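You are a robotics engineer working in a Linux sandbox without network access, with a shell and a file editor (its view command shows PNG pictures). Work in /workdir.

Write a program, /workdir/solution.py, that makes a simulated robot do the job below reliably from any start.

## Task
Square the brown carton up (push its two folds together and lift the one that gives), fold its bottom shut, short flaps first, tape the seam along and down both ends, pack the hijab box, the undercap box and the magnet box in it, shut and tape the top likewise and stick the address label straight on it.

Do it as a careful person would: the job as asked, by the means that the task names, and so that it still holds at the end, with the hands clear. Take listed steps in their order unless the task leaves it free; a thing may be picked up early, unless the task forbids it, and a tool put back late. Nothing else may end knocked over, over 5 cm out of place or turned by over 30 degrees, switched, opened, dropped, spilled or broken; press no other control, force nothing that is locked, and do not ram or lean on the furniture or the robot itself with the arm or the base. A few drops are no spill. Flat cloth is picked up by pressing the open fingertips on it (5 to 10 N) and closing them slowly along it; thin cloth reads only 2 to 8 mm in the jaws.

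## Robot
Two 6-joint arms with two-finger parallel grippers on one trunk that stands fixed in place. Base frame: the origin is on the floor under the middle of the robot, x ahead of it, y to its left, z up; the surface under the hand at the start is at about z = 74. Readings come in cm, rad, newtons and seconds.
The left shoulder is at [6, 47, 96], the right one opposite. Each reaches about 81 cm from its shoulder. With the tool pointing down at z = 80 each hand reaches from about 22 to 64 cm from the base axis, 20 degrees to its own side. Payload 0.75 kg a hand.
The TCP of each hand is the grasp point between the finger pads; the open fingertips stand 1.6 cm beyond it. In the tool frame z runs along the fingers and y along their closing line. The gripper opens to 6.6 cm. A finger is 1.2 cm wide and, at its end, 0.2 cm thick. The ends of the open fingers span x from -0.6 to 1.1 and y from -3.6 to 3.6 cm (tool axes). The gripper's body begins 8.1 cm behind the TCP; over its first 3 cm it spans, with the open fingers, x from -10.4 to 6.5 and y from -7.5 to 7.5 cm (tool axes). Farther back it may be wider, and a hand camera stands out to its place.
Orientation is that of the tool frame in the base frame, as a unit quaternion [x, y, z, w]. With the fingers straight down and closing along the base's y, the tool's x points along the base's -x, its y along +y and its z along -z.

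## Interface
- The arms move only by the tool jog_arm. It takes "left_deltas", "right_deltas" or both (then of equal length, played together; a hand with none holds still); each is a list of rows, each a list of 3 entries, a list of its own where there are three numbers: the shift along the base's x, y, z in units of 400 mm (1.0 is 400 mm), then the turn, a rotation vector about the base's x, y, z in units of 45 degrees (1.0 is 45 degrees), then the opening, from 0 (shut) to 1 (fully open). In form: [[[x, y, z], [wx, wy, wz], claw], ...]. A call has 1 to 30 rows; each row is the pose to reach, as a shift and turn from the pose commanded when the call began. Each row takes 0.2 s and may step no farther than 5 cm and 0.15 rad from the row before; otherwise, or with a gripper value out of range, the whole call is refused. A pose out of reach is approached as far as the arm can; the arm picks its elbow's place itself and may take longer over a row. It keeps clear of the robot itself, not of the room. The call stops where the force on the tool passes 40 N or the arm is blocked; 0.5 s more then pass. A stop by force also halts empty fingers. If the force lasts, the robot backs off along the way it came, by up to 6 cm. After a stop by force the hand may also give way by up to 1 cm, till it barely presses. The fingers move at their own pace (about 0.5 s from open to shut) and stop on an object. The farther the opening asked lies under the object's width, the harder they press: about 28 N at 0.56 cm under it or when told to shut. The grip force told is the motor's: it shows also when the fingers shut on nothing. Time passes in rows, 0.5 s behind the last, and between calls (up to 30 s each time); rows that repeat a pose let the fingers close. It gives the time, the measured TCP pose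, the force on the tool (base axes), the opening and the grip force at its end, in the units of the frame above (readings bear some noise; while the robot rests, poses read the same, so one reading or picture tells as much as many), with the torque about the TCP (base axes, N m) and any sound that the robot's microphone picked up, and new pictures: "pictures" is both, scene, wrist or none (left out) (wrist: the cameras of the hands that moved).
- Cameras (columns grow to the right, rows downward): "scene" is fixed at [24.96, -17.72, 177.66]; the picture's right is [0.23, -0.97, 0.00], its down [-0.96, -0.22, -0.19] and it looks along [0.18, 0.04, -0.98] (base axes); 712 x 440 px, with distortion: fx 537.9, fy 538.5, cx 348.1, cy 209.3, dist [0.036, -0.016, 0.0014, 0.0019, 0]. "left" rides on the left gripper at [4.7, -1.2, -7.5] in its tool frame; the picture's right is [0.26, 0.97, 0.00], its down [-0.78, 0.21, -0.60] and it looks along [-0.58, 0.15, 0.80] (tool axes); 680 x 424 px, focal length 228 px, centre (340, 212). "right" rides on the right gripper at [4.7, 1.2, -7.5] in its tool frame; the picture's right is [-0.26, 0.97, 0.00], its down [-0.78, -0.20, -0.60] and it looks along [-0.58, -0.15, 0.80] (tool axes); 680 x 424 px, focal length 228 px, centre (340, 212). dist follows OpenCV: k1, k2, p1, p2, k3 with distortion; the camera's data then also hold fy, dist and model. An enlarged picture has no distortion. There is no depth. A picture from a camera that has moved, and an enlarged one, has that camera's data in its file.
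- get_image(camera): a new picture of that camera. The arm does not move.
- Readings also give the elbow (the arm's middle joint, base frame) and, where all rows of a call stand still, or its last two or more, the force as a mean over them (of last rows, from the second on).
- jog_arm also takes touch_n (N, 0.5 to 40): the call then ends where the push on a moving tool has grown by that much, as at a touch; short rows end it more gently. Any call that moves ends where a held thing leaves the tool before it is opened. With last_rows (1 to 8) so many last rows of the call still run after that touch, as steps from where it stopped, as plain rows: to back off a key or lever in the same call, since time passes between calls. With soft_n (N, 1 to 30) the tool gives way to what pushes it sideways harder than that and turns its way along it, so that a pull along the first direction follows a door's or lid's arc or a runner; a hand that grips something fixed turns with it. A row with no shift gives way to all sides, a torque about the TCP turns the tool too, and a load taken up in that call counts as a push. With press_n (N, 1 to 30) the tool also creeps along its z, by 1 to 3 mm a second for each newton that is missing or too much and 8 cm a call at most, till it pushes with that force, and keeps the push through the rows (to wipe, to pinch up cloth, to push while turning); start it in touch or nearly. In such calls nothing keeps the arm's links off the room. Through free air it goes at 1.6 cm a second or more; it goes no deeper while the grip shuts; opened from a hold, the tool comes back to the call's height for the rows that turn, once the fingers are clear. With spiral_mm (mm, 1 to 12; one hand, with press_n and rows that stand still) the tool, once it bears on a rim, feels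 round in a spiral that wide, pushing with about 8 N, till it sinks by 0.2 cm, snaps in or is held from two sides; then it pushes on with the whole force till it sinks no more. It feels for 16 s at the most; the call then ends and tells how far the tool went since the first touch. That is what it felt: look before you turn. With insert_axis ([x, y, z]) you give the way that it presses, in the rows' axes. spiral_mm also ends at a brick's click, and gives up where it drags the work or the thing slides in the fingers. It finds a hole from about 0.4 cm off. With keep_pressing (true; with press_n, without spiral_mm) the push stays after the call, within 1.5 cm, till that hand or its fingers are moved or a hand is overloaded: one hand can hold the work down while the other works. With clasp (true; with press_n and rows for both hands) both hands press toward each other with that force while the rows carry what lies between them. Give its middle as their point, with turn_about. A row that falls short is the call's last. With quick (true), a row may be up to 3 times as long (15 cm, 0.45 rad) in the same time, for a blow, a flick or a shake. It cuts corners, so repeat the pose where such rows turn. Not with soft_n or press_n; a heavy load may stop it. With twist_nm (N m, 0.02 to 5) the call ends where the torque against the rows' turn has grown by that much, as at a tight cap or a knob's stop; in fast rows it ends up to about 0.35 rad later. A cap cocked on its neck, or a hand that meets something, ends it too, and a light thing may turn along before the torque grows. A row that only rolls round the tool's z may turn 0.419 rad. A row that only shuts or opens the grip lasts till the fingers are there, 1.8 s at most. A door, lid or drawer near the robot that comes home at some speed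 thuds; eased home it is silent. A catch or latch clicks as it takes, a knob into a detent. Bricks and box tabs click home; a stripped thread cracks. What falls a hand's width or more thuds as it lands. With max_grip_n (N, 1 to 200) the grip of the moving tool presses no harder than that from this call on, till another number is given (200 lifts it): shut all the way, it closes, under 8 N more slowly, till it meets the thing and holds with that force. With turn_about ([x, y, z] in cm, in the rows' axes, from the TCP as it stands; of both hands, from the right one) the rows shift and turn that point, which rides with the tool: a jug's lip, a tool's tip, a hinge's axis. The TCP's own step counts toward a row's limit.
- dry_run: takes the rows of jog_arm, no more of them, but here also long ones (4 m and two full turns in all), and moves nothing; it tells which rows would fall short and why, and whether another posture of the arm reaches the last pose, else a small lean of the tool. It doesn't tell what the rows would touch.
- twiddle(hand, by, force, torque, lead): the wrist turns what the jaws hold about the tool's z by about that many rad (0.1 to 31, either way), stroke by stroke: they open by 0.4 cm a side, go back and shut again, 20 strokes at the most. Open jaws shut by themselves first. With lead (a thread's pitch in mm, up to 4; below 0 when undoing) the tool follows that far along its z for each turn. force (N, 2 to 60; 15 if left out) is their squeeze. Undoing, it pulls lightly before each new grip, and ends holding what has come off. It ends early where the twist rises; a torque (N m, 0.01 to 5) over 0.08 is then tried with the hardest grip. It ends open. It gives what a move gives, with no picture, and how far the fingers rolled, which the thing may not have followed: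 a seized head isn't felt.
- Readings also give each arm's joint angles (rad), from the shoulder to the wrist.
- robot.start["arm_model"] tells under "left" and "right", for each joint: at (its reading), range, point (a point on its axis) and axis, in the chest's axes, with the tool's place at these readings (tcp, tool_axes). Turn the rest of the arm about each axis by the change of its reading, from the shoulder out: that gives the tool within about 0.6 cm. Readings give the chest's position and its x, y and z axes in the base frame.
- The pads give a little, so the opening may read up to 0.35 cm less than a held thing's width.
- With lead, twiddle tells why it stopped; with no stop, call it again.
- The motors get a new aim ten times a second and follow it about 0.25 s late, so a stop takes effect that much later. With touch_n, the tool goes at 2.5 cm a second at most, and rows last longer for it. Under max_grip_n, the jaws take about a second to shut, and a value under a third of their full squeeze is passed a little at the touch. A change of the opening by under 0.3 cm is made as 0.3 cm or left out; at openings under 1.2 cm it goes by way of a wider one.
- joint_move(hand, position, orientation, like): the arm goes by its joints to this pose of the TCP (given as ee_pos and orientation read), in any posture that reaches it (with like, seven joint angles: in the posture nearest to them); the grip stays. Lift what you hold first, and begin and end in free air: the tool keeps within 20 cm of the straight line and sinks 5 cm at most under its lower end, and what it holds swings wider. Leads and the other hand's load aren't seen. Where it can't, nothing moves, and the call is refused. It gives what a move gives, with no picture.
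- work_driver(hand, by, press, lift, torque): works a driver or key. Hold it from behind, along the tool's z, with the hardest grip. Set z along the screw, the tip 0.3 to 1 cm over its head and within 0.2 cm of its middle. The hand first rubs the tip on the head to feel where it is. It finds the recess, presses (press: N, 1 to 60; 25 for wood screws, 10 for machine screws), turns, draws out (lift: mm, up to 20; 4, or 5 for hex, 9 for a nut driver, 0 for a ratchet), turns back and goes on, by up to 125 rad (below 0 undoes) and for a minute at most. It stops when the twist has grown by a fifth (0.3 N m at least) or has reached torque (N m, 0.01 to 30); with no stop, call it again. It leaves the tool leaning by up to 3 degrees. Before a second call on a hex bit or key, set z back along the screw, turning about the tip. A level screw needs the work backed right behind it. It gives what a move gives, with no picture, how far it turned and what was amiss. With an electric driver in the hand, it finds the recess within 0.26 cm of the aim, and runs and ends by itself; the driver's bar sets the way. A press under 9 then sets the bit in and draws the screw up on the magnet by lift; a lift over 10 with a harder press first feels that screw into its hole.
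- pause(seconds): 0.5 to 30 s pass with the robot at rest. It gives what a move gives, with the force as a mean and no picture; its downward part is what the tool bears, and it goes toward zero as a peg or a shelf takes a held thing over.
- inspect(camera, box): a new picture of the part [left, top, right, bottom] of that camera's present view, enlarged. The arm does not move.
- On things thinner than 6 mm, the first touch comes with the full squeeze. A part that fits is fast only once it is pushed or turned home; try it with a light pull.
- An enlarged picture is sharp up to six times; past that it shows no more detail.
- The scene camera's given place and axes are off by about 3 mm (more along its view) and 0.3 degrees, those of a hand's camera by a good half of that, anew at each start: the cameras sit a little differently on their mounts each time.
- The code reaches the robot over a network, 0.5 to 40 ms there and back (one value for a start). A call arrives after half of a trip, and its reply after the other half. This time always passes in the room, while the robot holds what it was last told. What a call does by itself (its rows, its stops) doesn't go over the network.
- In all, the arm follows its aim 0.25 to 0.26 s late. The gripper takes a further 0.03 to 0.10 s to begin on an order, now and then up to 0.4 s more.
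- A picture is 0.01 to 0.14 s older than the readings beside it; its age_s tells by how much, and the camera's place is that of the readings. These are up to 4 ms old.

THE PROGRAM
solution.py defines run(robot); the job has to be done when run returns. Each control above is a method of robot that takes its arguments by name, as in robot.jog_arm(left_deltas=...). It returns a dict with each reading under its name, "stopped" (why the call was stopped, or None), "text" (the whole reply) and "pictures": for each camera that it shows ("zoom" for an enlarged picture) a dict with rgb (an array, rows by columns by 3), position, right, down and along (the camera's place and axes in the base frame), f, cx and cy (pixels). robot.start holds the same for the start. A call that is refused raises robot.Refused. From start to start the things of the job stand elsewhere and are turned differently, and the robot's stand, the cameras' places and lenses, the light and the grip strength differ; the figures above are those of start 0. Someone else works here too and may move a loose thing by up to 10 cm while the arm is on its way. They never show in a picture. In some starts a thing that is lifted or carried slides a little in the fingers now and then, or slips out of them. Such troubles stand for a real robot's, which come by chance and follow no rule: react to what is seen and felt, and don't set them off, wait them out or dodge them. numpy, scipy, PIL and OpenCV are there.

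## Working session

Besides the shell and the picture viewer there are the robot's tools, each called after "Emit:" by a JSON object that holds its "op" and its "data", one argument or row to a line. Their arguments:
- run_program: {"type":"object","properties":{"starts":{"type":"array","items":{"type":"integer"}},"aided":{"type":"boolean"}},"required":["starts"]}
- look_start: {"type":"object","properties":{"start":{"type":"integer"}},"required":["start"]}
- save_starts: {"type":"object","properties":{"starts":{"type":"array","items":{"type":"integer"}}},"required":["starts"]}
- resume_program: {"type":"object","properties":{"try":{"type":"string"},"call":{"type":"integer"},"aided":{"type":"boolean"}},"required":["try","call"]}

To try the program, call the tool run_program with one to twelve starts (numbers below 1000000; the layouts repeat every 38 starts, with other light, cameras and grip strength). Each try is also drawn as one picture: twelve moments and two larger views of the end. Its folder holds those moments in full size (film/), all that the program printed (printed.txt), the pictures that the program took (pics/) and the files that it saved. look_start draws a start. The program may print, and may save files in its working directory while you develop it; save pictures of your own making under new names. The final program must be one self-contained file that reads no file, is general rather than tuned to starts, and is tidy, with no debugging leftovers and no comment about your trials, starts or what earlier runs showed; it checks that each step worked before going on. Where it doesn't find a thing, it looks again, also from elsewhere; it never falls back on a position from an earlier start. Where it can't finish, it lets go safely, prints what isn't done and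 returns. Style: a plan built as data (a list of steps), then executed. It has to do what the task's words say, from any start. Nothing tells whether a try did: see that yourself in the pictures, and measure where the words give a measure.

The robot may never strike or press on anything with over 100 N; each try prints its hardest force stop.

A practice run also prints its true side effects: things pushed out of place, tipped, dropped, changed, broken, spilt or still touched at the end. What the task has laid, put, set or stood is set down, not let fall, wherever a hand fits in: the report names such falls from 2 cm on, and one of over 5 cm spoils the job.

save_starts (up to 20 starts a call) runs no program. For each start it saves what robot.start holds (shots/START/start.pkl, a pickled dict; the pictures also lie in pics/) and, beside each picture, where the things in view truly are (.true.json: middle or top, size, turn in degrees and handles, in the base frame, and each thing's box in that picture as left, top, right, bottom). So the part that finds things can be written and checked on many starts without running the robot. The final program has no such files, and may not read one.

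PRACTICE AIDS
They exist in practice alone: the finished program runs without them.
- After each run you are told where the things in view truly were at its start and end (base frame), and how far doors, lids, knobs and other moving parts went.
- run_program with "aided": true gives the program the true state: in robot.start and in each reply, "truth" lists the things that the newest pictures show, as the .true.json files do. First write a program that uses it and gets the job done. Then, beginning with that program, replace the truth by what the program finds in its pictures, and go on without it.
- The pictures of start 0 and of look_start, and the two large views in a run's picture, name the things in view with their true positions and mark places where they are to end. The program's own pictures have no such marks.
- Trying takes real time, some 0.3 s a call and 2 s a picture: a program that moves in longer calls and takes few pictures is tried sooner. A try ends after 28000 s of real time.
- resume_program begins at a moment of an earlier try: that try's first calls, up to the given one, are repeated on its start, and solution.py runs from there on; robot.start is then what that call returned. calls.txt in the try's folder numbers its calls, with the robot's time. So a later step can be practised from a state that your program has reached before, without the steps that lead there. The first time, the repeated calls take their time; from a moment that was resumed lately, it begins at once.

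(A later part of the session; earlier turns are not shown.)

```bash
cd /workdir; cat src/00_*.py src/10_*.py src/20_*.py
```

```text
"""Makes up a carton, packs three boxes in it, tapes it shut and labels it.

The job is the list PLAN at the end of this file. Lengths are in cm, forces in newtons, and
angles in degrees except for joint angles. Everything is in the robot's base frame.
"""
import copy
import itertools
import math
from collections import namedtuple
from functools import partial

import cv2
import numpy as np
from scipy import ndimage, spatial
from scipy.spatial.transform import Rotation

# --------------------------------------------------------------------------------------------
# Geometry
# --------------------------------------------------------------------------------------------

X, Y, Z = np.eye(3)
ZERO = np.zeros(3)
TABLE = 74.0


class Trouble(Exception):
    """A step did not go as planned."""


def vec(*values):
    return np.array(values, float)


def norm(v):
    return float(np.linalg.norm(v))


def unit(v):
    return np.asarray(v, float) / norm(v)


def sin_cos(degrees):
    return math.sin(math.radians(degrees)), math.cos(math.radians(degrees))


def heading(degrees):
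    sin, cos = sin_cos(degrees)
    return vec(cos, sin, 0)


def bearing(v):
    return math.degrees(math.atan2(v[1], v[0]))


def wrap(angle, period=360):
    return (angle + period / 2) % period - period / 2


def matrix(rotation_vector):
    return Rotation.from_rotvec(rotation_vector).as_matrix()


def rotvec(R):
    return Rotation.from_matrix(R).as_rotvec()


def turn(axis, degrees):
    return matrix(unit(axis) * math.radians(degrees))


def lean(direction, tilt, roll=0):
    """Tool axes with the fingers tilted from straight down toward a level direction.

    Without roll the fingers close across that direction and the camera hangs below them.
    """
    sin, cos = sin_cos(tilt)
    z, y = sin * direction - cos * Z, np.cross(Z, direction)
    return np.column_stack([np.cross(y, z), y, z]) @ turn(Z, roll)


class Place(namedtuple('Place', 'x y yaw')):
    """Where a thing stands on the table. Its length lies along u, and n points across it."""

    @property
    def u(self):
        return heading(self.yaw)

    @property
    def n(self):
        return heading(self.yaw + 90)

    @property
    def axes(self):
        return np.column_stack([self.u, self.n, Z])

    def at(self, along=0.0, across=0.0, up=0.0):
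        return vec(self.x, self.y, TABLE) + self.axes @ (along, across, up)

    def world(self, points):
        return self.at() + np.asarray(points) @ self.axes.T

    def local(self, points):
        return (np.asarray(points) - self.at()) @ self.axes

    def shifted(self, along=0.0, across=0.0):
        return Place(*self.at(along, across)[:2], self.yaw)

    def both_ways(self):
        return [self, self._replace(yaw=wrap(self.yaw + 180))]

    def toward(self, other, share):
        return Place(*(a + (b - a) * share for a, b in zip(self, other)))

    def near(self, other, distance, angle, period=180):
        return (norm(self.at() - other.at()) <= distance
                and abs(wrap(self.yaw - other.yaw, period)) <= angle)


# --------------------------------------------------------------------------------------------
# The arms
# --------------------------------------------------------------------------------------------

TIP = 1.6
OPENING = 6.6
SHOULDER = {'left': vec(6, 47, 96), 'right': vec(6, -47, 96)}
MIRROR = {'left': -1, 'right': 1}
UPPER_ARM, FOREARM, WRIST_TO_TCP = vec(6, 0, 30), 30.0, 20.0
ARM_LENGTH = norm(UPPER_ARM) + FOREARM
JOINT_LOW = vec(-3.05, -1.81, 0.035, -3.05, -1.83, -3.05)
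JOINT_HIGH = vec(3.05, 1.22, 3.10, 3.05, 2.19, 3.05)
WRIST_BEND = 4
FOLDED = vec(0.1, -0.35, 2.0)
RAISED = vec(-0.35, 1.3)

# The joints are soft: their stiffness (N cm/rad), how far friction and gravity leave them behind
# their command (rad), and how uncertain the torques are that follow from this (N cm).
STIFFNESS = vec(6000, 26500, 22700, 1200, 4000, 1000)
DRAG = vec(2.2, 10, 6, 3.5, 4, 3) / 1000
SAG = vec(0.5, -6, -3.5, 0, 0, 0) / 1000
TORQUE_NOISE = vec(15, 250, 140, 6, 15, 5)

# A pose of the TCP, the opening (0 to 1) and the force to exert there. None keeps what was.
Pose = namedtuple('Pose', 'p R grip push', defaults=(None,) * 4)


def tip_at(point, R, grip=None, push=None):
    return Pose(point - TIP * R[:, 2], R, grip, push)


def moved(pose, shift):
    return pose._replace(p=pose.p + shift)


def about_z(angle):
    sin, cos = math.sin(angle), math.cos(angle)
    return np.array([[cos, -sin, 0], [sin, cos, 0], [0, 0, 1]])


def about_y(angle):
    sin, cos = math.sin(angle), math.cos(angle)
    return np.array([[cos, 0, sin], [0, 1, 0], [-sin, 0, cos]])


def chain(hand, q):
    """The TCP's pose at these joint angles, with each joint's axis and a point on it."""
    side, shoulder = MIRROR[hand], SHOULDER[hand]
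    base = about_z(side * q[0])
    elbow = shoulder + base @ about_y(q[1]) @ UPPER_ARM
    forearm = base @ about_y(q[1] + q[2])
    wrist = elbow + FOREARM * forearm[:, 2]
    rolled = forearm @ about_z(side * q[3])
    R = rolled @ about_y(q[4]) @ about_z(side * q[5])
    axes = [side * Z, base[:, 1], base[:, 1], side * forearm[:, 2], rolled[:, 1], side * R[:, 2]]
    points = [shoulder, shoulder, elbow, wrist, wrist, wrist]
    return Pose(wrist + WRIST_TO_TCP * R[:, 2], R), np.array(axes), np.array(points)


def jacobian(hand, q, point=ZERO):
    """How a point of the tool (tool axes) moves and turns with the joints."""
    pose, axes, points = chain(hand, q)
    return np.vstack([np.cross(axes, pose.p + pose.R @ point - points).T, axes.T])


def slack(hand, pose):
    """How much farther the arm could stretch at this pose."""
    return ARM_LENGTH - norm(pose.p - WRIST_TO_TCP * pose.R[:, 2] - SHOULDER[hand])


def postures(hand, pose):
    """The joint angles for a pose, with the wrist bent one way and the other."""
    wrist = pose.p - WRIST_TO_TCP * pose.R[:, 2] - SHOULDER[hand]
    upper, crook = norm(UPPER_ARM), math.atan2(UPPER_ARM[0], UPPER_ARM[2])
    swing, side = math.atan2(wrist[1], wrist[0]), MIRROR[hand]
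    bend = math.acos(min(1.0, (wrist @ wrist - upper ** 2 - FOREARM ** 2) / (2 * upper * FOREARM)))
    lift = (math.atan2(norm(wrist[:2]), wrist[2]) - crook
            - math.atan2(FOREARM * math.sin(bend), upper + FOREARM * math.cos(bend)))
    M = (about_z(swing) @ about_y(lift + bend + crook)).T @ pose.R
    roll, spin = math.atan2(M[1, 2], M[0, 2]), math.atan2(M[2, 1], -M[2, 0])
    pitch = math.acos(min(1.0, max(-1.0, M[2, 2])))
    return [vec(side * swing, lift, bend + crook, side * wrap(roll + half, math.tau), sign * pitch,
                side * wrap(spin + half, math.tau)) for sign, half in ((1, 0), (-1, math.pi))]


def posture_near(hand, pose, near):
    options = postures(hand, pose)
    for q in options:
        q[3::2] = near[3::2] + wrap(q[3::2] - near[3::2], math.tau)
    return min(options, key=lambda q: np.abs(q - near).sum())


def blend(a, b, share):
    R = matrix(share * rotvec(b.R @ a.R.T)) @ a.R
    push = None if a.push is None or b.push is None else a.push + share * (b.push - a.push)
    return Pose(a.p + share * (b.p - a.p), R, b.grip, push)


def steps_between(a, b, length, angle):
    return max(1, math.ceil(max(norm(b.p - a.p) / length, norm(rotvec(b.R @ a.R.T)) / angle) - 1e-6))


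def best_posture(hand, path):
    """The posture to begin a path in, and how easily the arm follows it (over 0 if it can)."""
    poses = [path[0]]
    for a, b in zip(path, path[1:]):
        count = steps_between(a, b, 6, 0.2)
        poses += [blend(a, b, (i + 1) / count) for i in range(count)]
    reach = (min(slack(hand, pose) for pose in poses) - 3.5) / 10
    options = []
    for first in postures(hand, path[0]):
        Q = np.array(list(itertools.accumulate(poses, lambda q, pose: posture_near(hand, pose, q),
                                               initial=first)))
        margin = min((Q - JOINT_LOW).min(), (JOINT_HIGH - Q).min(),
                     (Q[:, WRIST_BEND] * np.sign(first[WRIST_BEND])).min() - 0.1) - 0.08
        options.append((min(margin, 0.4) - 0.04 * np.abs(Q[:, 3]).mean(), margin, first))
    _, margin, first = max(options, key=lambda option: option[0])
    return first, min(reach, margin)


class Arm:
    """One arm: where it is meant to be, what it is told, and where it is."""

    def __init__(self, hand, reading):
        self.hand, self.offsets = hand, np.zeros(6)
        self.empty()
        self.read(reading)
        self.restart(min(1.0, self.opening / OPENING))

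    def empty(self):
        self.carry(TIP * Z, 0.0, ZERO, np.zeros((0, 3)))

    def carry(self, point, weight, centre, extent):
        """Notes the held thing: where it works, its weight and centre, and its outer points."""
        self.point, self.weight, self.centre, self.extent = point, weight, centre, extent

    def read(self, reading):
        self.reported = Pose(vec(*reading[self.hand + '_ee_pos']),
                             Rotation.from_quat(reading[self.hand + '_orientation']).as_matrix())
        self.motors = posture_near(self.hand, self.reported,
                                   np.delete(reading[self.hand + '_joint angles'], 2))
        self.opening = reading[self.hand + '_opening']

    @property
    def joints(self):
        return self.motors + self.offsets

    @property
    def pose(self):
        return chain(self.hand, self.joints)[0]

    def restart(self, grip):
        """Takes the measured pose as the commanded one, as the robot does after a stop."""
        self.told, self.goal = self.reported, self.pose._replace(grip=grip, push=ZERO)
        self.q, self.drag, self.bias, self.trim = self.joints, np.zeros(6), SAG, np.zeros(6)

    def _holding_torque(self, q):
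        return self.weight * jacobian(self.hand, q, self.centre)[2]

    def aim(self, goal):
        """The command that brings the soft arm to a goal and makes it push there."""
        q = posture_near(self.hand, goal, self.q)
        self.drag = np.clip(self.drag + (q - self.q) / 0.003, -1, 1)
        self.q, self.goal = q, goal
        torque = goal.push @ jacobian(self.hand, q, self.point)[:3] + self._holding_torque(q)
        lead = DRAG * (1 + self.weight / 12) * self.drag + self.bias + torque / STIFFNESS
        motors = chain(self.hand, q - self.offsets)[0]
        lead = self.trim + jacobian(self.hand, q - self.offsets) @ lead
        command = Pose(motors.p + lead[:3], matrix(lead[3:]) @ motors.R, goal.grip)
        inward = unit(SHOULDER[self.hand] - command.p + WRIST_TO_TCP * command.R[:, 2])
        return moved(command, max(0.0, 1.2 - slack(self.hand, command)) * inward)

    def at(self, place, R, grip=None, push=None):
        """The pose that puts the working point at a place."""
        return Pose(place - R @ self.point, R, grip, push)

    def place(self):
        """Where the working point is."""
        return self.pose.p + self.pose.R @ self.point

    def lag(self):
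        """How far the working point is short of its goal."""
        return self.goal.p + self.goal.R @ self.point - self.place()

    def correct(self):
        """Takes up what the arm falls short by in free air."""
        shift = np.clip(self.goal.p - self.pose.p, -1.5, 1.5)
        twist = np.clip(rotvec(self.goal.R @ self.pose.R.T), -0.06, 0.06)
        self.trim = self.trim + 0.8 * np.r_[shift, twist]

    def nudge(self, shift):
        self.trim = self.trim + np.r_[shift, ZERO]

    def force(self, free=None):
        """The force on the working point, from how far the joints yield.

        free is a direction in which the force is known to be small.
        """
        q, told = self.joints, posture_near(self.hand, self.told, self.motors)
        yielded = self.motors - told + SAG + DRAG * self.drag
        torque = (STIFFNESS * yielded + self._holding_torque(q)) / TORQUE_NOISE
        lever = jacobian(self.hand, q, self.point)[:3].T / TORQUE_NOISE[:, None]
        if free is not None:
            lever, torque = np.vstack([lever, free / 1.5]), np.r_[torque, 0]
        return np.linalg.lstsq(lever, torque, rcond=None)[0]

    def give(self, direction):
        """How far the working point yields to one newton."""
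        lever = direction @ jacobian(self.hand, self.q, self.point)[:3]
        return float((lever ** 2 / STIFFNESS).sum())


def hand_points(grip):
    """Points on the outside of a hand (tool axes): fingers, rail, camera, bracket and wrist."""
    half = grip * OPENING / 2
    points = [(x * (0.6 + 0.34 * back), y * min(half + 0.2 + 0.5 * back, 6.5), TIP - back)
              for back in (0, 1.2, 2.5, 4, 6.5) for x in (-1, 0, 1) for y in (-1, 1)]
    points += [(x, y, z) for x in (-2, 2) for y in (-7.5, -4, 0, 4, 7.5) for z in (-8.1, -11.1)]
    points += [(x, y, z) for x in (-10.4, -7) for y in (-2.2, 2.2) for z in (-8.1, -12)]
    points += [(6.5, y, z) for y in (-2.5, 0, 2.5) for z in (-6.8, -9.5)]
    points += [(x, y, z) for x in (-3.5, 3.5) for y in (-3.5, 3.5) for z in (-15, -19, -23)]
    return np.array(points, float)


def outer_points(pose, extent=np.zeros((0, 3))):
    return pose.p + np.vstack([hand_points(pose.grip), extent]) @ pose.R.T


def sweep(hand, start, end, lift):
    """Poses along a straight line of the joints, with the arm raised in between."""
    shares = np.linspace(0, 1, 8 + math.ceil(np.abs(end - start).sum() / 0.02))[:, None]
    line = start + shares * (end - start)
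    line[:, 1:3] += lift * np.clip(5 * np.minimum(shares, 1 - shares), 0, 1) * (RAISED - line[:, 1:3])
    poses = [chain(hand, q)[0] for q in line]
    kept = poses[:1]
    for pose, following in zip(poses[1:], poses[2:]):
        if steps_between(kept[-1], following, 4.4, 0.135) > 1:
            kept.append(pose)
    return kept[1:] + poses[-1:]


class Body:
    """Both arms, moved together."""

    def __init__(self, robot, room):
        self.robot, self.room = robot, room
        self.left, self.right = self.arms = Arm('left', robot.start), Arm('right', robot.start)
        self.heard = ''

    def _take(self, reading):
        self.heard += reading['text']
        for arm in self.arms:
            arm.read(reading)

    def _jog(self, commands, options):
        rows = {arm.hand + '_deltas': [[((c.p - arm.told.p) / 40).tolist(),
                                        (rotvec(c.R @ arm.told.R.T) / (math.pi / 4)).tolist(),
                                        float(np.clip(c.grip, 0, 1))] for c in path]
                for arm, path in commands.items()}
        reading = self.robot.jog_arm(**rows, **options)
        self._take(reading)
        for arm, path in commands.items():
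            arm.told = path[-1]
        if reading['stopped'] or 'out of reach' in reading['text']:
            for arm in self.arms if reading['stopped'] else commands:
                arm.restart(arm.goal.grip)
            return reading['stopped'] or 'a pose was out of reach'
        return None

    def move(self, waypoints, speed=4.0, spin=0.12, hold=0, may_stop=False, **options):
        """Follows straight lines through waypoints, each a pose for every arm that moves.

        speed and spin are cm and rad to a row. Tells whether the arms got to the end.
        """
        arms = list(waypoints[0])
        last, goals = {arm: arm.goal for arm in arms}, []
        for waypoint in waypoints:
            full = {arm: Pose(*(old if new is None else new
                                for old, new in zip(last[arm], waypoint[arm]))) for arm in arms}
            count = max(max(steps_between(last[arm], full[arm], speed, spin),
                            math.ceil(norm(full[arm].push - last[arm].push) / 2.5)) for arm in arms)
            goals += [{arm: blend(last[arm], full[arm], (i + 1) / count) for arm in arms}
                      for i in range(count)]
            last = full
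        goals += [last] * hold
        self.heard = ''
        while goals:
            commands = {arm: [arm.told] for arm in arms}
            while goals and len(commands[arms[0]]) < 26 and all(
                    norm(rotvec(goals[0][arm].R @ arm.told.R.T)) < 2.7 for arm in arms):
                aims = {arm: arm.aim(goal) for arm, goal in goals.pop(0).items()}
                count = max(steps_between(commands[arm][-1], aims[arm], 4.9, 0.148) for arm in arms)
                for arm, path in commands.items():
                    path += [blend(path[-1], aims[arm], (i + 1) / count) for i in range(count)]
            why = self._jog({arm: path[1:] for arm, path in commands.items()}, options)
            if why and may_stop:
                return False
            if why:
                raise Trouble(f'the arm stopped ({why})')
        return True

    def go(self, arm, *poses, **options):
        return self.move([{arm: pose} for pose in poses], **options)

    def shift(self, arm, by, **options):
        return self.go(arm, Pose(arm.goal.p + by), **options)

    def wait(self, seconds):
        self._take(self.robot.pause(seconds=seconds))

    def settle(self, *arms, times=1):
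        """Brings arms that are in free air onto their goals."""
        for _ in range(times):
            for arm in arms:
                arm.correct()
            self.move([{arm: Pose() for arm in arms}])
        for arm in arms:
            arm.correct()

    def level(self, arm, tolerance=0.06):
        """Works the arm through its friction to just the height of its goal."""
        for _ in range(8):
            short = arm.goal.p[2] - arm.pose.p[2]
            if abs(short) < tolerance:
                return
            change = np.r_[np.linalg.solve(jacobian(arm.hand, arm.q)[:3, :3], short * Z), ZERO]
            reverses = (change * arm.drag < 0) & (np.abs(change) > 0.001)
            arm.drag = np.where(reverses, np.sign(change) / 2, arm.drag)
            arm.bias = arm.bias + change
            self.go(arm, Pose())

    def flip_wrist(self, arm):
        """Bends a nearly straight wrist over to its other side, which jogging cannot do."""
        q = arm.q - arm.offsets
        q[WRIST_BEND] *= -1
        pose = chain(arm.hand, q)[0]
        reading = self.robot.joint_move(hand=arm.hand, position=pose.p.tolist(),
                                        orientation=Rotation.from_matrix(pose.R).as_quat().tolist(),
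                                        like=np.insert(q, 2, 0).tolist())
        self._take(reading)
        arm.restart(arm.goal.grip)
        if reading['stopped']:
            raise Trouble(f"the arm stopped ({reading['stopped']})")
        arm.told = pose

    def _route(self, arm, end, grip):
        """The lowest sweep to a posture that keeps the hand and its load clear of the room."""
        def clearance(pose):
            points = outer_points(pose._replace(grip=grip), arm.extent)
            return min(self.room.clearance(points), points[:, 2].min() - TABLE)

        wanted = min(3.0, 0.8 * clearance(arm.goal), 0.8 * clearance(chain(arm.hand, end)[0]))
        routes = []
        for lift in (0, 0.15, 0.3, 0.5, 0.8):
            poses = sweep(arm.hand, arm.q, end, lift)
            routes.append((min(wanted, *map(clearance, poses)), -lift, poses))
            if routes[-1][0] >= wanted:
                break
        return [pose._replace(grip=grip, push=ZERO) for pose in max(routes, key=lambda r: r[:2])[2]]

    def _sweep(self, ends, grips):
        routes = {arm: self._route(arm, end, grips[arm]) for arm, end in ends.items()}
        for arm in ends:
            arm.trim, arm.bias = np.zeros(6), SAG
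        self.move([{arm: route[min(i, len(route) - 1)] for arm, route in routes.items()}
                   for i in range(max(map(len, routes.values())))], speed=4.5, spin=0.14)

    def travel(self, waypoints):
        """Swings the arms through free air to the first waypoint, in postures that suit them all."""
        ends, grips, folded = {}, {}, {}
        for arm, first in waypoints[0].items():
            ends[arm], ease = best_posture(arm.hand, [waypoint[arm] for waypoint in waypoints])
            if ease < -0.2:
                raise Trouble(f'the {arm.hand} arm cannot reach that')
            grips[arm] = arm.goal.grip if first.grip is None else first.grip
            bend = arm.q[WRIST_BEND]
            if bend * ends[arm][WRIST_BEND] < 0:
                rolls = ends[arm] if bend > 0 else arm.q
                folded[arm] = np.r_[FOLDED, rolls[3], math.copysign(0.3, bend), rolls[5]]
        if folded:
            self._sweep(folded, grips)
        for arm in folded:
            self.flip_wrist(arm)
        self._sweep(ends, grips)
        for arm, end in ends.items():
            if np.abs(arm.joints - end).max() > 0.5:
                raise Trouble(f'the {arm.hand} arm took another posture')
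            arm.correct()

    def reach(self, arm, *poses):
        self.travel([{arm: pose} for pose in poses])


Block = namedtuple('Block', 'place length width height')


def block_distance(block, points):
    local = block.place.local(points)
    beyond = np.stack([np.abs(local[..., 0]) - block.length / 2,
                       np.abs(local[..., 1]) - block.width / 2, local[..., 2] - block.height], -1)
    return np.linalg.norm(np.maximum(beyond, 0), axis=-1) + np.minimum(beyond.max(axis=-1), 0)


class Room:
    """What stands in the hands' way: known things as blocks, and other clutter as maps."""

    CORNER, CELLS, CELL = vec(15, -85), (150, 300), 0.5
    LOW, TALL = 4.5, 30.0

    def __init__(self):
        self.blocks = {'platform': Block(Place(0, 0, 0), 42, 140, 10.5)}
        self.edge = 25.0
        self.clutter, self.free = {}, np.zeros(self.CELLS)

    def cells(self):
        index = np.moveaxis(np.indices(self.CELLS), 0, -1)
        return np.dstack([self.CORNER + self.CELL * index, np.full(self.CELLS, TABLE)])

    def chart(self, low, tall, free):
        """Takes the cells that hold low or tall clutter, and those that are free."""
        self.clutter = {height: self.CELL * ndimage.distance_transform_edt(~mask)
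                        for height, mask in ((self.LOW, low), (self.TALL, tall)) if mask.any()}
        self.free = self.CELL * ndimage.distance_transform_edt(free)

    def _read(self, chart, points):
        index = np.moveaxis((points[..., :2] - self.CORNER) / self.CELL, -1, 0)
        return ndimage.map_coordinates(chart, index, order=1, mode='nearest')

    def elbow_room(self, points):
        """How far points lie inside the free part of the table."""
        return self._read(self.free, points)

    def distances(self, points, without=()):
        """How far points are from everything on the table but the things named."""
        found = [np.hypot(self._read(chart, points), np.maximum(points[..., 2] - TABLE - height, 0))
                 for height, chart in self.clutter.items()]
        found += [block_distance(block, points) for name, block in self.blocks.items()
                  if name not in without]
        return np.min(found, axis=0)

    def clearance(self, points, without=()):
        return float(self.distances(points, without).min())cat: 'src/00_*.py': No such file or directory
```

```bash
cd /workdir; cat src/30_*.py src/35_*.py
```

```text
# --------------------------------------------------------------------------------------------
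# Pictures
# --------------------------------------------------------------------------------------------

# A tint is (log red/green, log blue/green). Pictures are balanced to give wood and card this one.
WOOD_TINT = vec(0.20, -0.29)

# Hue is the bearing of the tint, depth its length, and light the log brightness over the wood's.
# Pale colours burn out to white in a bright picture.
Colour = namedtuple('Colour', 'hue spread depth light pale', defaults=(False,))
WOOD = Colour(-55, 20, (0.17, 0.75), (-1.0, 0.5))
BARE_TABLE = Colour(-55, 17, (0.17, 0.56), (-0.75, 0.45))
PINK = Colour(0, 27, (0.11, 0.70), (-1.2, 1.0), pale=True)
GREEN = Colour(-118, 35, (0.09, 0.70), (-1.0, 0.8))
BLUE = Colour(122, 35, (0.15, 1.00), (-1.0, 0.8))
RED = Colour(-3, 22, (0.33, 2.50), (-0.9, 0.8))
AMBER = Colour(-58, 16, (0.56, 3.00), (-1.6, 0.5))
GREY = Colour(0, 360, (-1.0, 0.19), (-3.0, 0.3))
WHITE = Colour(0, 360, (-1.0, 0.16), (0.27, 2.0))

EDGE_BINS = 16


def between(values, low, high, soft):
    """1 well inside the range, 0 well outside it, and a ramp of that width at its ends."""
    return np.clip(np.minimum(values - low, high - values) / soft + 0.5, 0, 1)


class View:
    """A picture together with its camera, whose given place is corrected by a shift and a twist."""

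    def __init__(self, picture, shift=ZERO, twist=ZERO, balance=None):
        self.eye = vec(*picture['position']) + shift
        self.axes = np.array([picture[axis] for axis in ('right', 'down', 'along')]) @ matrix(twist).T
        self.focal = vec(picture['f'], picture.get('fy') or picture['f'])
        self.centre = vec(picture['cx'], picture['cy'])
        self.lens = picture.get('dist')
        self.rgb = np.asarray(picture['rgb'])
        self.size = vec(*self.rgb.shape[1::-1])
        self.log = np.log(cv2.GaussianBlur(self.rgb.astype(np.float32), (0, 0), 0.8) + 4)
        tint = self.log[..., [0, 2]] - self.log[..., 1:2]
        light = self.log.mean(axis=2)
        self.balance = balance or self._wood(tint, light)
        tint = tint + (WOOD_TINT - self.balance[0]).astype(np.float32)
        self.hue = np.degrees(np.arctan2(tint[..., 1], tint[..., 0]))
        self.depth = np.hypot(tint[..., 0], tint[..., 1])
        self.light = light - self.balance[1]

    @staticmethod
    def _wood(tint, light):
        wood = (np.abs(tint - WOOD_TINT).max(axis=2) < 0.17) & (light > 4.2)
        if wood.mean() < 0.03:
            return WOOD_TINT, 4.9
        return np.median(tint[wood], axis=0), float(np.median(light[wood]))

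    def seen_from(self, origin, axes):
        """The same view in other axes, which have that origin on the table under the robot."""
        view = copy.copy(self)
        view.eye, view.axes = (self.eye - origin) @ axes + TABLE * Z, self.axes @ axes
        return view

    def project(self, points):
        seen = (np.asarray(points) - self.eye) @ self.axes.T
        depth = np.maximum(seen[..., 2], 1e-3)
        x, y = seen[..., 0] / depth, seen[..., 1] / depth
        if self.lens is not None:
            k1, k2, p1, p2, k3 = self.lens
            r2 = np.minimum(x * x + y * y, 1.5)
            gain = 1 + r2 * (k1 + r2 * (k2 + r2 * k3))
            x, y = (x * gain + 2 * p1 * x * y + p2 * (r2 + 2 * x * x),
                    y * gain + 2 * p2 * x * y + p1 * (r2 + 2 * y * y))
        return np.stack([x, y], axis=-1) * self.focal + self.centre

    def scale(self, point):
        """Pixels to the cm at a point."""
        return self.focal[0] / max((point - self.eye) @ self.axes[2], 3.0)

    def inside(self, pixels):
        return ((pixels >= 0) & (pixels <= self.size - 1)).all(axis=-1)

    def sample(self, image, points, outside=0.0):
        pixels = self.project(points)
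        values = ndimage.map_coordinates(image, [pixels[..., 1], pixels[..., 0]], order=1)
        return np.where(self.inside(pixels), values, outside)

    def likeness(self, colour):
        """How well each pixel has that colour, from 0 to 1."""
        like = (between(wrap(self.hue - colour.hue), -colour.spread, colour.spread, 10)
                * between(self.depth, *colour.depth, 0.05)
                * between(self.light, *colour.light, 0.12))
        if colour.pale:
            red, green, blue = np.moveaxis(np.exp(self.log) - 4, 2, 0)
            burnt = between(red, 247, 300, 6) * between(blue - green, -22, 30, 8)
            like = np.maximum(like, burnt)
        return like.astype(np.float32)

    def robot(self):
        """The dark grey pixels, which may be the robot hiding something."""
        return ((self.light < -0.4) & (self.depth < 0.2) | (self.light < -1.3)).astype(np.float32)

    def share(self, colour, points):
        """The share of these points that show that colour, of those that can be seen.

        Also gives the share that can be seen.
        """
        seen = self.sample(self.robot(), points, outside=1.0) < 0.3
        like = self.sample(self.likeness(colour), points) > 0.5
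        return (like & seen).sum() / max(seen.sum(), 1), seen.mean()


def grid(along, across, up, step=0.5):
    """Points that fill a level rectangle."""
    a, b = np.meshgrid(*(np.linspace(low, high, 1 + max(1, round((high - low) / step)))
                         for low, high in (along, across)), indexing='ij')
    return np.stack([a, b, np.full(a.shape, float(up))], axis=-1)


def plate(start, end, reach):
    """The four corners of a face that reaches out from the line between two points."""
    return np.array([start, end, np.add(end, reach), np.add(start, reach)], float)


def slab(along, across, up):
    return plate((along[0], across[0], up), (along[1], across[0], up), (across[1] - across[0]) * Y)


def sides(face, drop):
    return [plate(a, b, -drop * Z) for a, b in zip(face, np.roll(face, -1, axis=0))]


def cuboid(size, foot=0.0):
    length, width, height = size
    top = slab((-length / 2, length / 2), (-width / 2, width / 2), foot + height)
    return [top] + sides(top, height)


def ring(centre, radius):
    return np.array([centre + radius * heading(angle) for angle in range(0, 360, 15)])


def hidden(points, eye, faces):
    """Which points lie behind one of the four-cornered faces."""
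    rays = eye - points
    rays = rays / np.linalg.norm(rays, axis=-1, keepdims=True)
    behind = np.zeros(points.shape[:-1], bool)
    for face in faces:
        if len(face) == 4:
            a, b = face[1] - face[0], face[3] - face[0]
            a, b, across = np.linalg.inv(np.column_stack([a, b, unit(np.cross(a, b))]))
            way = (face[0] - points) @ across / (rays @ across + 1e-9)
            hit = points + way[..., None] * rays - face[0]
            behind |= (way > 0.5) & (np.abs(hit @ a - 0.5) < 0.5) & (np.abs(hit @ b - 0.5) < 0.5)
    return behind


def outline(faces, eye, count=320):
    """Points along the edges of the faces that the eye sees, and the edges' directions there."""
    edges = [(a, b) for face in faces for a, b in zip(face, np.roll(face, -1, axis=0))]
    edges = list({tuple(np.round(a + b, 1)): (a, b) for a, b in edges if norm(b - a) > 0}.values())
    step = sum(norm(b - a) for a, b in edges) / count
    points, directions = [], []
    for a, b in edges:
        number = max(1, round(norm(b - a) / step))
        points += [a + (b - a) * (i + 0.5) / number for i in range(number)]
        directions += [unit(b - a)] * number
    points, directions = np.array(points), np.array(directions)
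    seen = ~hidden(points, eye, faces)
    return points[seen], directions[seen]


class Edges:
    """The edges in a view, sorted by direction, for fitting shapes to them.

    With a colour, only the rim of what has that colour counts.
    """

    def __init__(self, view, colour=None):
        self.view = view
        image, level = (view.likeness(colour)[..., None], 0.05) if colour else (view.log, 0.012)
        gy, gx = (ndimage.gaussian_filter(image, (1, 1, 0), order=order)
                  for order in ((1, 0, 0), (0, 1, 0)))
        xx, xy, yy = (cv2.GaussianBlur((a * b).mean(axis=2), (0, 0), 1.0)
                      for a, b in ((gx, gx), (gx, gy), (gy, gy)))
        maps = []
        for index in range(EDGE_BINS):
            sin, cos = sin_cos(index * 180 / EDGE_BINS)
            along = np.maximum(cos * cos * xx + 2 * sin * cos * xy + sin * sin * yy, 0)
            strength = np.maximum(np.sqrt(np.maximum(xx + yy - along, 0)) - 2 * np.sqrt(along), 0)
            maps.append(strength / (strength + level))
        self.maps = {0: np.array(maps)}

    def _widened(self, pixels):
        if pixels not in self.maps:
            kernel = np.ones((2 * pixels + 1,) * 2, np.uint8)
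            self.maps[pixels] = np.array([
                cv2.GaussianBlur(cv2.dilate(image, kernel), (0, 0), pixels / 2)
                for image in self.maps[0]])
        return self.maps[pixels]

    def _strengths(self, points, directions, shifts, slack):
        way = self.view.project(points + 0.1 * directions) - self.view.project(points)
        bins = np.round(np.arctan2(way[:, 1], way[:, 0]) / np.pi * EDGE_BINS).astype(int)
        pixels = np.round(self.view.project(points + shifts[:, None])).astype(int)
        inside = self.view.inside(pixels)
        pixels[~inside] = 0
        return self._widened(slack)[bins % EDGE_BINS, pixels[..., 1], pixels[..., 0]] * inside

    def match(self, points, directions, shifts=ZERO[None], slack=0):
        """The mean edge strength along an outline, for each of its shifts."""
        return self._strengths(points, directions, shifts, slack).mean(axis=1)

    def score(self, faces, place, slack=1):
        points, directions = outline(faces, place.local(self.view.eye))
        return float(self.match(place.world(points), directions @ place.axes.T, slack=slack)[0])

    def evidence(self, faces, place):
        """The length of the edges that a shape explains, less that of those it claims in vain."""
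        points, directions = outline(faces, place.local(self.view.eye), 1200)
        points, scale = place.world(points), self.view.scale(place.at())
        found = self._strengths(points, directions @ place.axes.T, ZERO[None], round(0.15 * scale))[0]
        pixels = self.view.project(points)
        neighbours = spatial.cKDTree(pixels).query_ball_point(pixels, 0.5 * scale, return_length=True)
        return float(((found - 0.35) * self.view.inside(pixels) / neighbours).sum())

    def _search(self, faces, guess, reach, swing, step, keep):
        points, directions = outline(faces, guess.local(self.view.eye), 160 if keep > 1 else 400)
        turn_step = math.degrees(step / np.hypot(points[:, 0], points[:, 1]).max())
        offsets, turns = (np.arange(-round(span / each), round(span / each) + 1) * each
                          for span, each in ((reach, step), (swing, turn_step)))
        shifts = np.array([(a, b, 0) for a in offsets for b in offsets])
        slack = int(0.55 * step * self.view.scale(guess.at()))
        places = [guess._replace(yaw=guess.yaw + angle) for angle in turns]
        scores = np.array([self.match(p.world(points), directions @ p.axes.T, shifts, slack)
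                           for p in places]).reshape(len(turns), len(offsets), len(offsets))
        peaks = np.argwhere(scores == ndimage.maximum_filter(scores, 3))
        peaks = sorted(map(tuple, peaks), key=lambda peak: -scores[peak])[:keep]
        return [Place(guess.x + offsets[a], guess.y + offsets[b], places[t].yaw)
                for t, a, b in peaks], turn_step

    def fit(self, faces, guess, reach, swing):
        """The best place for a shape within reach of a guess, and how well it fits there."""
        first = max(0.4, reach / 22)
        places, first_turn = self._search(faces, guess, reach, swing, first, keep=6)
        found = []
        for place in places:
            step, turn_step = first, first_turn
            while step > 0.07:
                (place,), turn_step = self._search(faces, place, 1.2 * step,
                                                   1.2 * turn_step * (swing > 0), step / 2.5, 1)
                step /= 2.5
            found.append((self.score(faces, place), place))
        score, place = max(found)
        return place, score


# --------------------------------------------------------------------------------------------
# The things of the job
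# --------------------------------------------------------------------------------------------

Box = namedtuple('Box', 'name size colour')
HIJAB = Box('hijab box', (13.5, 5.5, 3.8), PINK)
UNDERCAP = Box('undercap box', (10.0, 5.0, 3.4), GREEN)
MAGNET = Box('magnet box', (6.5, 4.5, 2.6), BLUE)
BOXES = (HIJAB, UNDERCAP, MAGNET)

LABEL_SIZE = (11.4, 7.6)
FEEDER_HEIGHT = 7.5

# The carton's place is the middle of the wall that it lies on, or else of its footprint.
LENGTH, WIDTH, HEIGHT, FLAP = 22.0, 15.0, 10.1, 7.6
END, SIDE = 11.3, 7.7
TUBE = HEIGHT / 2 + FLAP
BANDS = ((-TUBE, -HEIGHT / 2), (-HEIGHT / 2, HEIGHT / 2), (HEIGHT / 2, TUBE))

# The height of the long flaps' hinges as the carton stands on its open top flaps or on its bottom.
BOTTOM_UP, UPRIGHT = 17.65, 10.45

# How far each upper flap is folded in from upright, and how far the walls are out of square.
Flaps = namedtuple('Flaps', 'near right far left shear', defaults=(0,))
OPEN, SHORT_FOLDED = Flaps(0, 0, 0, 0), Flaps(0, 85, 0, 85)
AJAR, SHUT = Flaps(50, 85, 50, 85), Flaps(90, 90, 90, 90)

# The tape gun lies on its side, its length along u. Heights are from its middle plane.
GUN_MIDDLE = 2.9
GUN_ROLL = vec(3.9, 0.7, 0)
GUN_ROLLER = vec(14.2, -5.0, 0)


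def flat_carton():
    folds = (-LENGTH / 2, WIDTH - LENGTH / 2, LENGTH / 2 + WIDTH)
    return [slab(along, across, 0.9 + 0.2 * (along[0] > 0))
            for along in zip(folds, folds[1:]) for across in BANDS]


def lying_carton(angle):
    """The carton on a long wall, with its short walls raised by that angle."""
    sin, cos = sin_cos(angle)
    side = (WIDTH + 0.2) * vec(cos, 0, sin)
    left, right = vec(0.1 - END, 0, 0.2), vec(END - 0.1, 0, 0.2)
    folds = (left, right, right + side, left + side, left)
    return [plate(a + low * Y, b + low * Y, (high - low) * Y)
            for a, b in zip(folds, folds[1:]) for low, high in BANDS]


def standing_carton(rim, flaps):
    sin, cos = sin_cos(flaps.shear)
    hinges = slab((-END, END), (-SIDE, SIDE), rim) @ np.array([X, vec(sin, cos, 0), Z])
    faces = sides(hinges, HEIGHT)
    if rim == BOTTOM_UP:
        faces += sides(hinges - HEIGHT * Z, FLAP)
    for a, b, angle, drop in zip(hinges, np.roll(hinges, -1, axis=0), flaps, (0, 0.35, 0, 0.35)):
        sin, cos = sin_cos(angle)
        if not drop or min(flaps.near, flaps.far) < 80:
            reach = FLAP * (sin * np.cross(Z, unit(b - a)) + cos * Z)
            faces.append(plate(a - drop * Z, b - drop * Z, reach))
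    return faces


def lying_gun():
    """The outline of the gun's red parts, the handle and the hub."""
    handle = slab((-15.3, -2.3), (-2.9, -0.7), GUN_MIDDLE + 0.9)
    return [handle, ring(GUN_ROLL + (GUN_MIDDLE + 2.6) * Z, 3.6)]


def label_face(up):
    length, width = LABEL_SIZE
    return [slab((-length / 2, length / 2), (-width / 2, width / 2), up)]


def blobs(view, colour, up, area, region=((20, 78), (-72, 55))):
    """The places of the largest patches of a colour at a height, of about that area or less."""
    points = grid(*region, TABLE + up)
    mask = ndimage.binary_closing(view.sample(view.likeness(colour), points) > 0.5, iterations=2)
    labels, count = ndimage.label(ndimage.binary_opening(mask, iterations=2))
    patches = [points[labels == index + 1][:, :2] for index in range(count)]
    patches = [p for p in patches if 0.25 * area < len(p) / 4 < 3.2 * area]
    return [Place(*p.mean(axis=0), bearing(np.linalg.eigh(np.cov(p.T))[1][:, 1]))
            for p in sorted(patches, key=len, reverse=True)[:4]]


def box_top(box, foot=0.0):
    length, width, height = box.size
    return grid((0.4 - length / 2, length / 2 - 0.4), (0.4 - width / 2, width / 2 - 0.4),
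                foot + height, 0.3)


def fit_box(view, box, guess, reach, swing, foot=0.0):
    """The place of a box near a guess and how sure that is, or None if it is not there."""
    place, score = Edges(view, box.colour).fit(cuboid(box.size, foot), guess, reach, swing)
    like, seen = view.share(box.colour, place.world(box_top(box, foot)))
    return (place, score * like) if like > 0.7 and seen > 0.25 and score > 0.25 else None


def spot_box(view, box):
    length, width, height = box.size
    fits = [fit_box(view, box, guess, 3, 90)
            for guess in blobs(view, box.colour, height, length * width, ((22, 70), (-45, 48)))]
    fits = [fit for fit in fits if fit]
    return max(fits, key=lambda fit: fit[1])[0] if fits else None


def fit_flat_carton(view, guess, reach, swing):
    place, score = Edges(view).fit(flat_carton(), guess, reach, swing)
    return place if score > 0.38 else None


def fit_lying_carton(view, guess, reach, angles):
    """The place of the lying carton and the angle of its short walls, or None."""
    edges, angle, place = Edges(view), angles[len(angles) // 2], guess
    for _ in range(3):
        place, _ = edges.fit(lying_carton(angle), place, reach, 3 * reach)
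        options = [(place.shifted(share * WIDTH * (sin_cos(angle)[1] - sin_cos(other)[1])), other)
                   for other in angles for share in (0, 0.5, 1)]
        place, angle = max(options, key=lambda option: edges.evidence(lying_carton(option[1]), option[0]))
        reach = 1
    return (place, angle) if edges.evidence(lying_carton(angle), place) > 18 else None


def fit_standing_carton(view, rim, guess, flaps, reach):
    """The place of the standing carton and the angles of its flaps, or None."""
    edges = Edges(view)

    def fit(flaps, place, reach):
        faces = standing_carton(rim, flaps)
        place, _ = edges.fit(faces, place, reach, 3 * reach)
        return edges.evidence(faces, place), place, flaps

    loose = rim == BOTTOM_UP and flaps.left < 45
    _, place, flaps = max(fit(flaps._replace(shear=shear), guess, reach)
                          for shear in ((-24, -16, -8, 0, 8, 16, 24) if loose else (0,)))
    for name in ('near', 'far', 'right', 'left'):
        options = [flaps] + [flaps._replace(**{name: angle}) for angle in range(-90, 91, 6)]
        flaps = max(options, key=lambda option: edges.evidence(standing_carton(rim, option), place))
    evidence, place, flaps = fit(flaps, place, 1)
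    return (place, flaps) if evidence > 14 else None


def fit_gun(view, guess, reach, swing):
    place, score = Edges(view, RED).fit(lying_gun(), guess, reach, swing)
    return place if score > 0.38 else None


def spot_label(view):
    """The label on its dark feeder. u points from the label's free end into the feeder."""
    fits = []
    for guess in blobs(view, WHITE, FEEDER_HEIGHT, np.prod(LABEL_SIZE), ((42, 80), (-5, 45))):
        place, score = Edges(view, WHITE).fit(label_face(FEEDER_HEIGHT), guess, 3, 90)
        for end in place.both_ways():
            rim = np.vstack([grid((-2, 8), across, FEEDER_HEIGHT).reshape(-1, 3)
                             for across in ((-5.6, -4.6), (4.6, 5.6))])
            dark = (view.sample(view.likeness(GREY), end.world(rim)) > 0.5).mean()
            if score > 0.5 and dark > 0.6 and abs(end.yaw) < 90:
                fits.append((score * dark, end))
    return max(fits)[1] if fits else None
```

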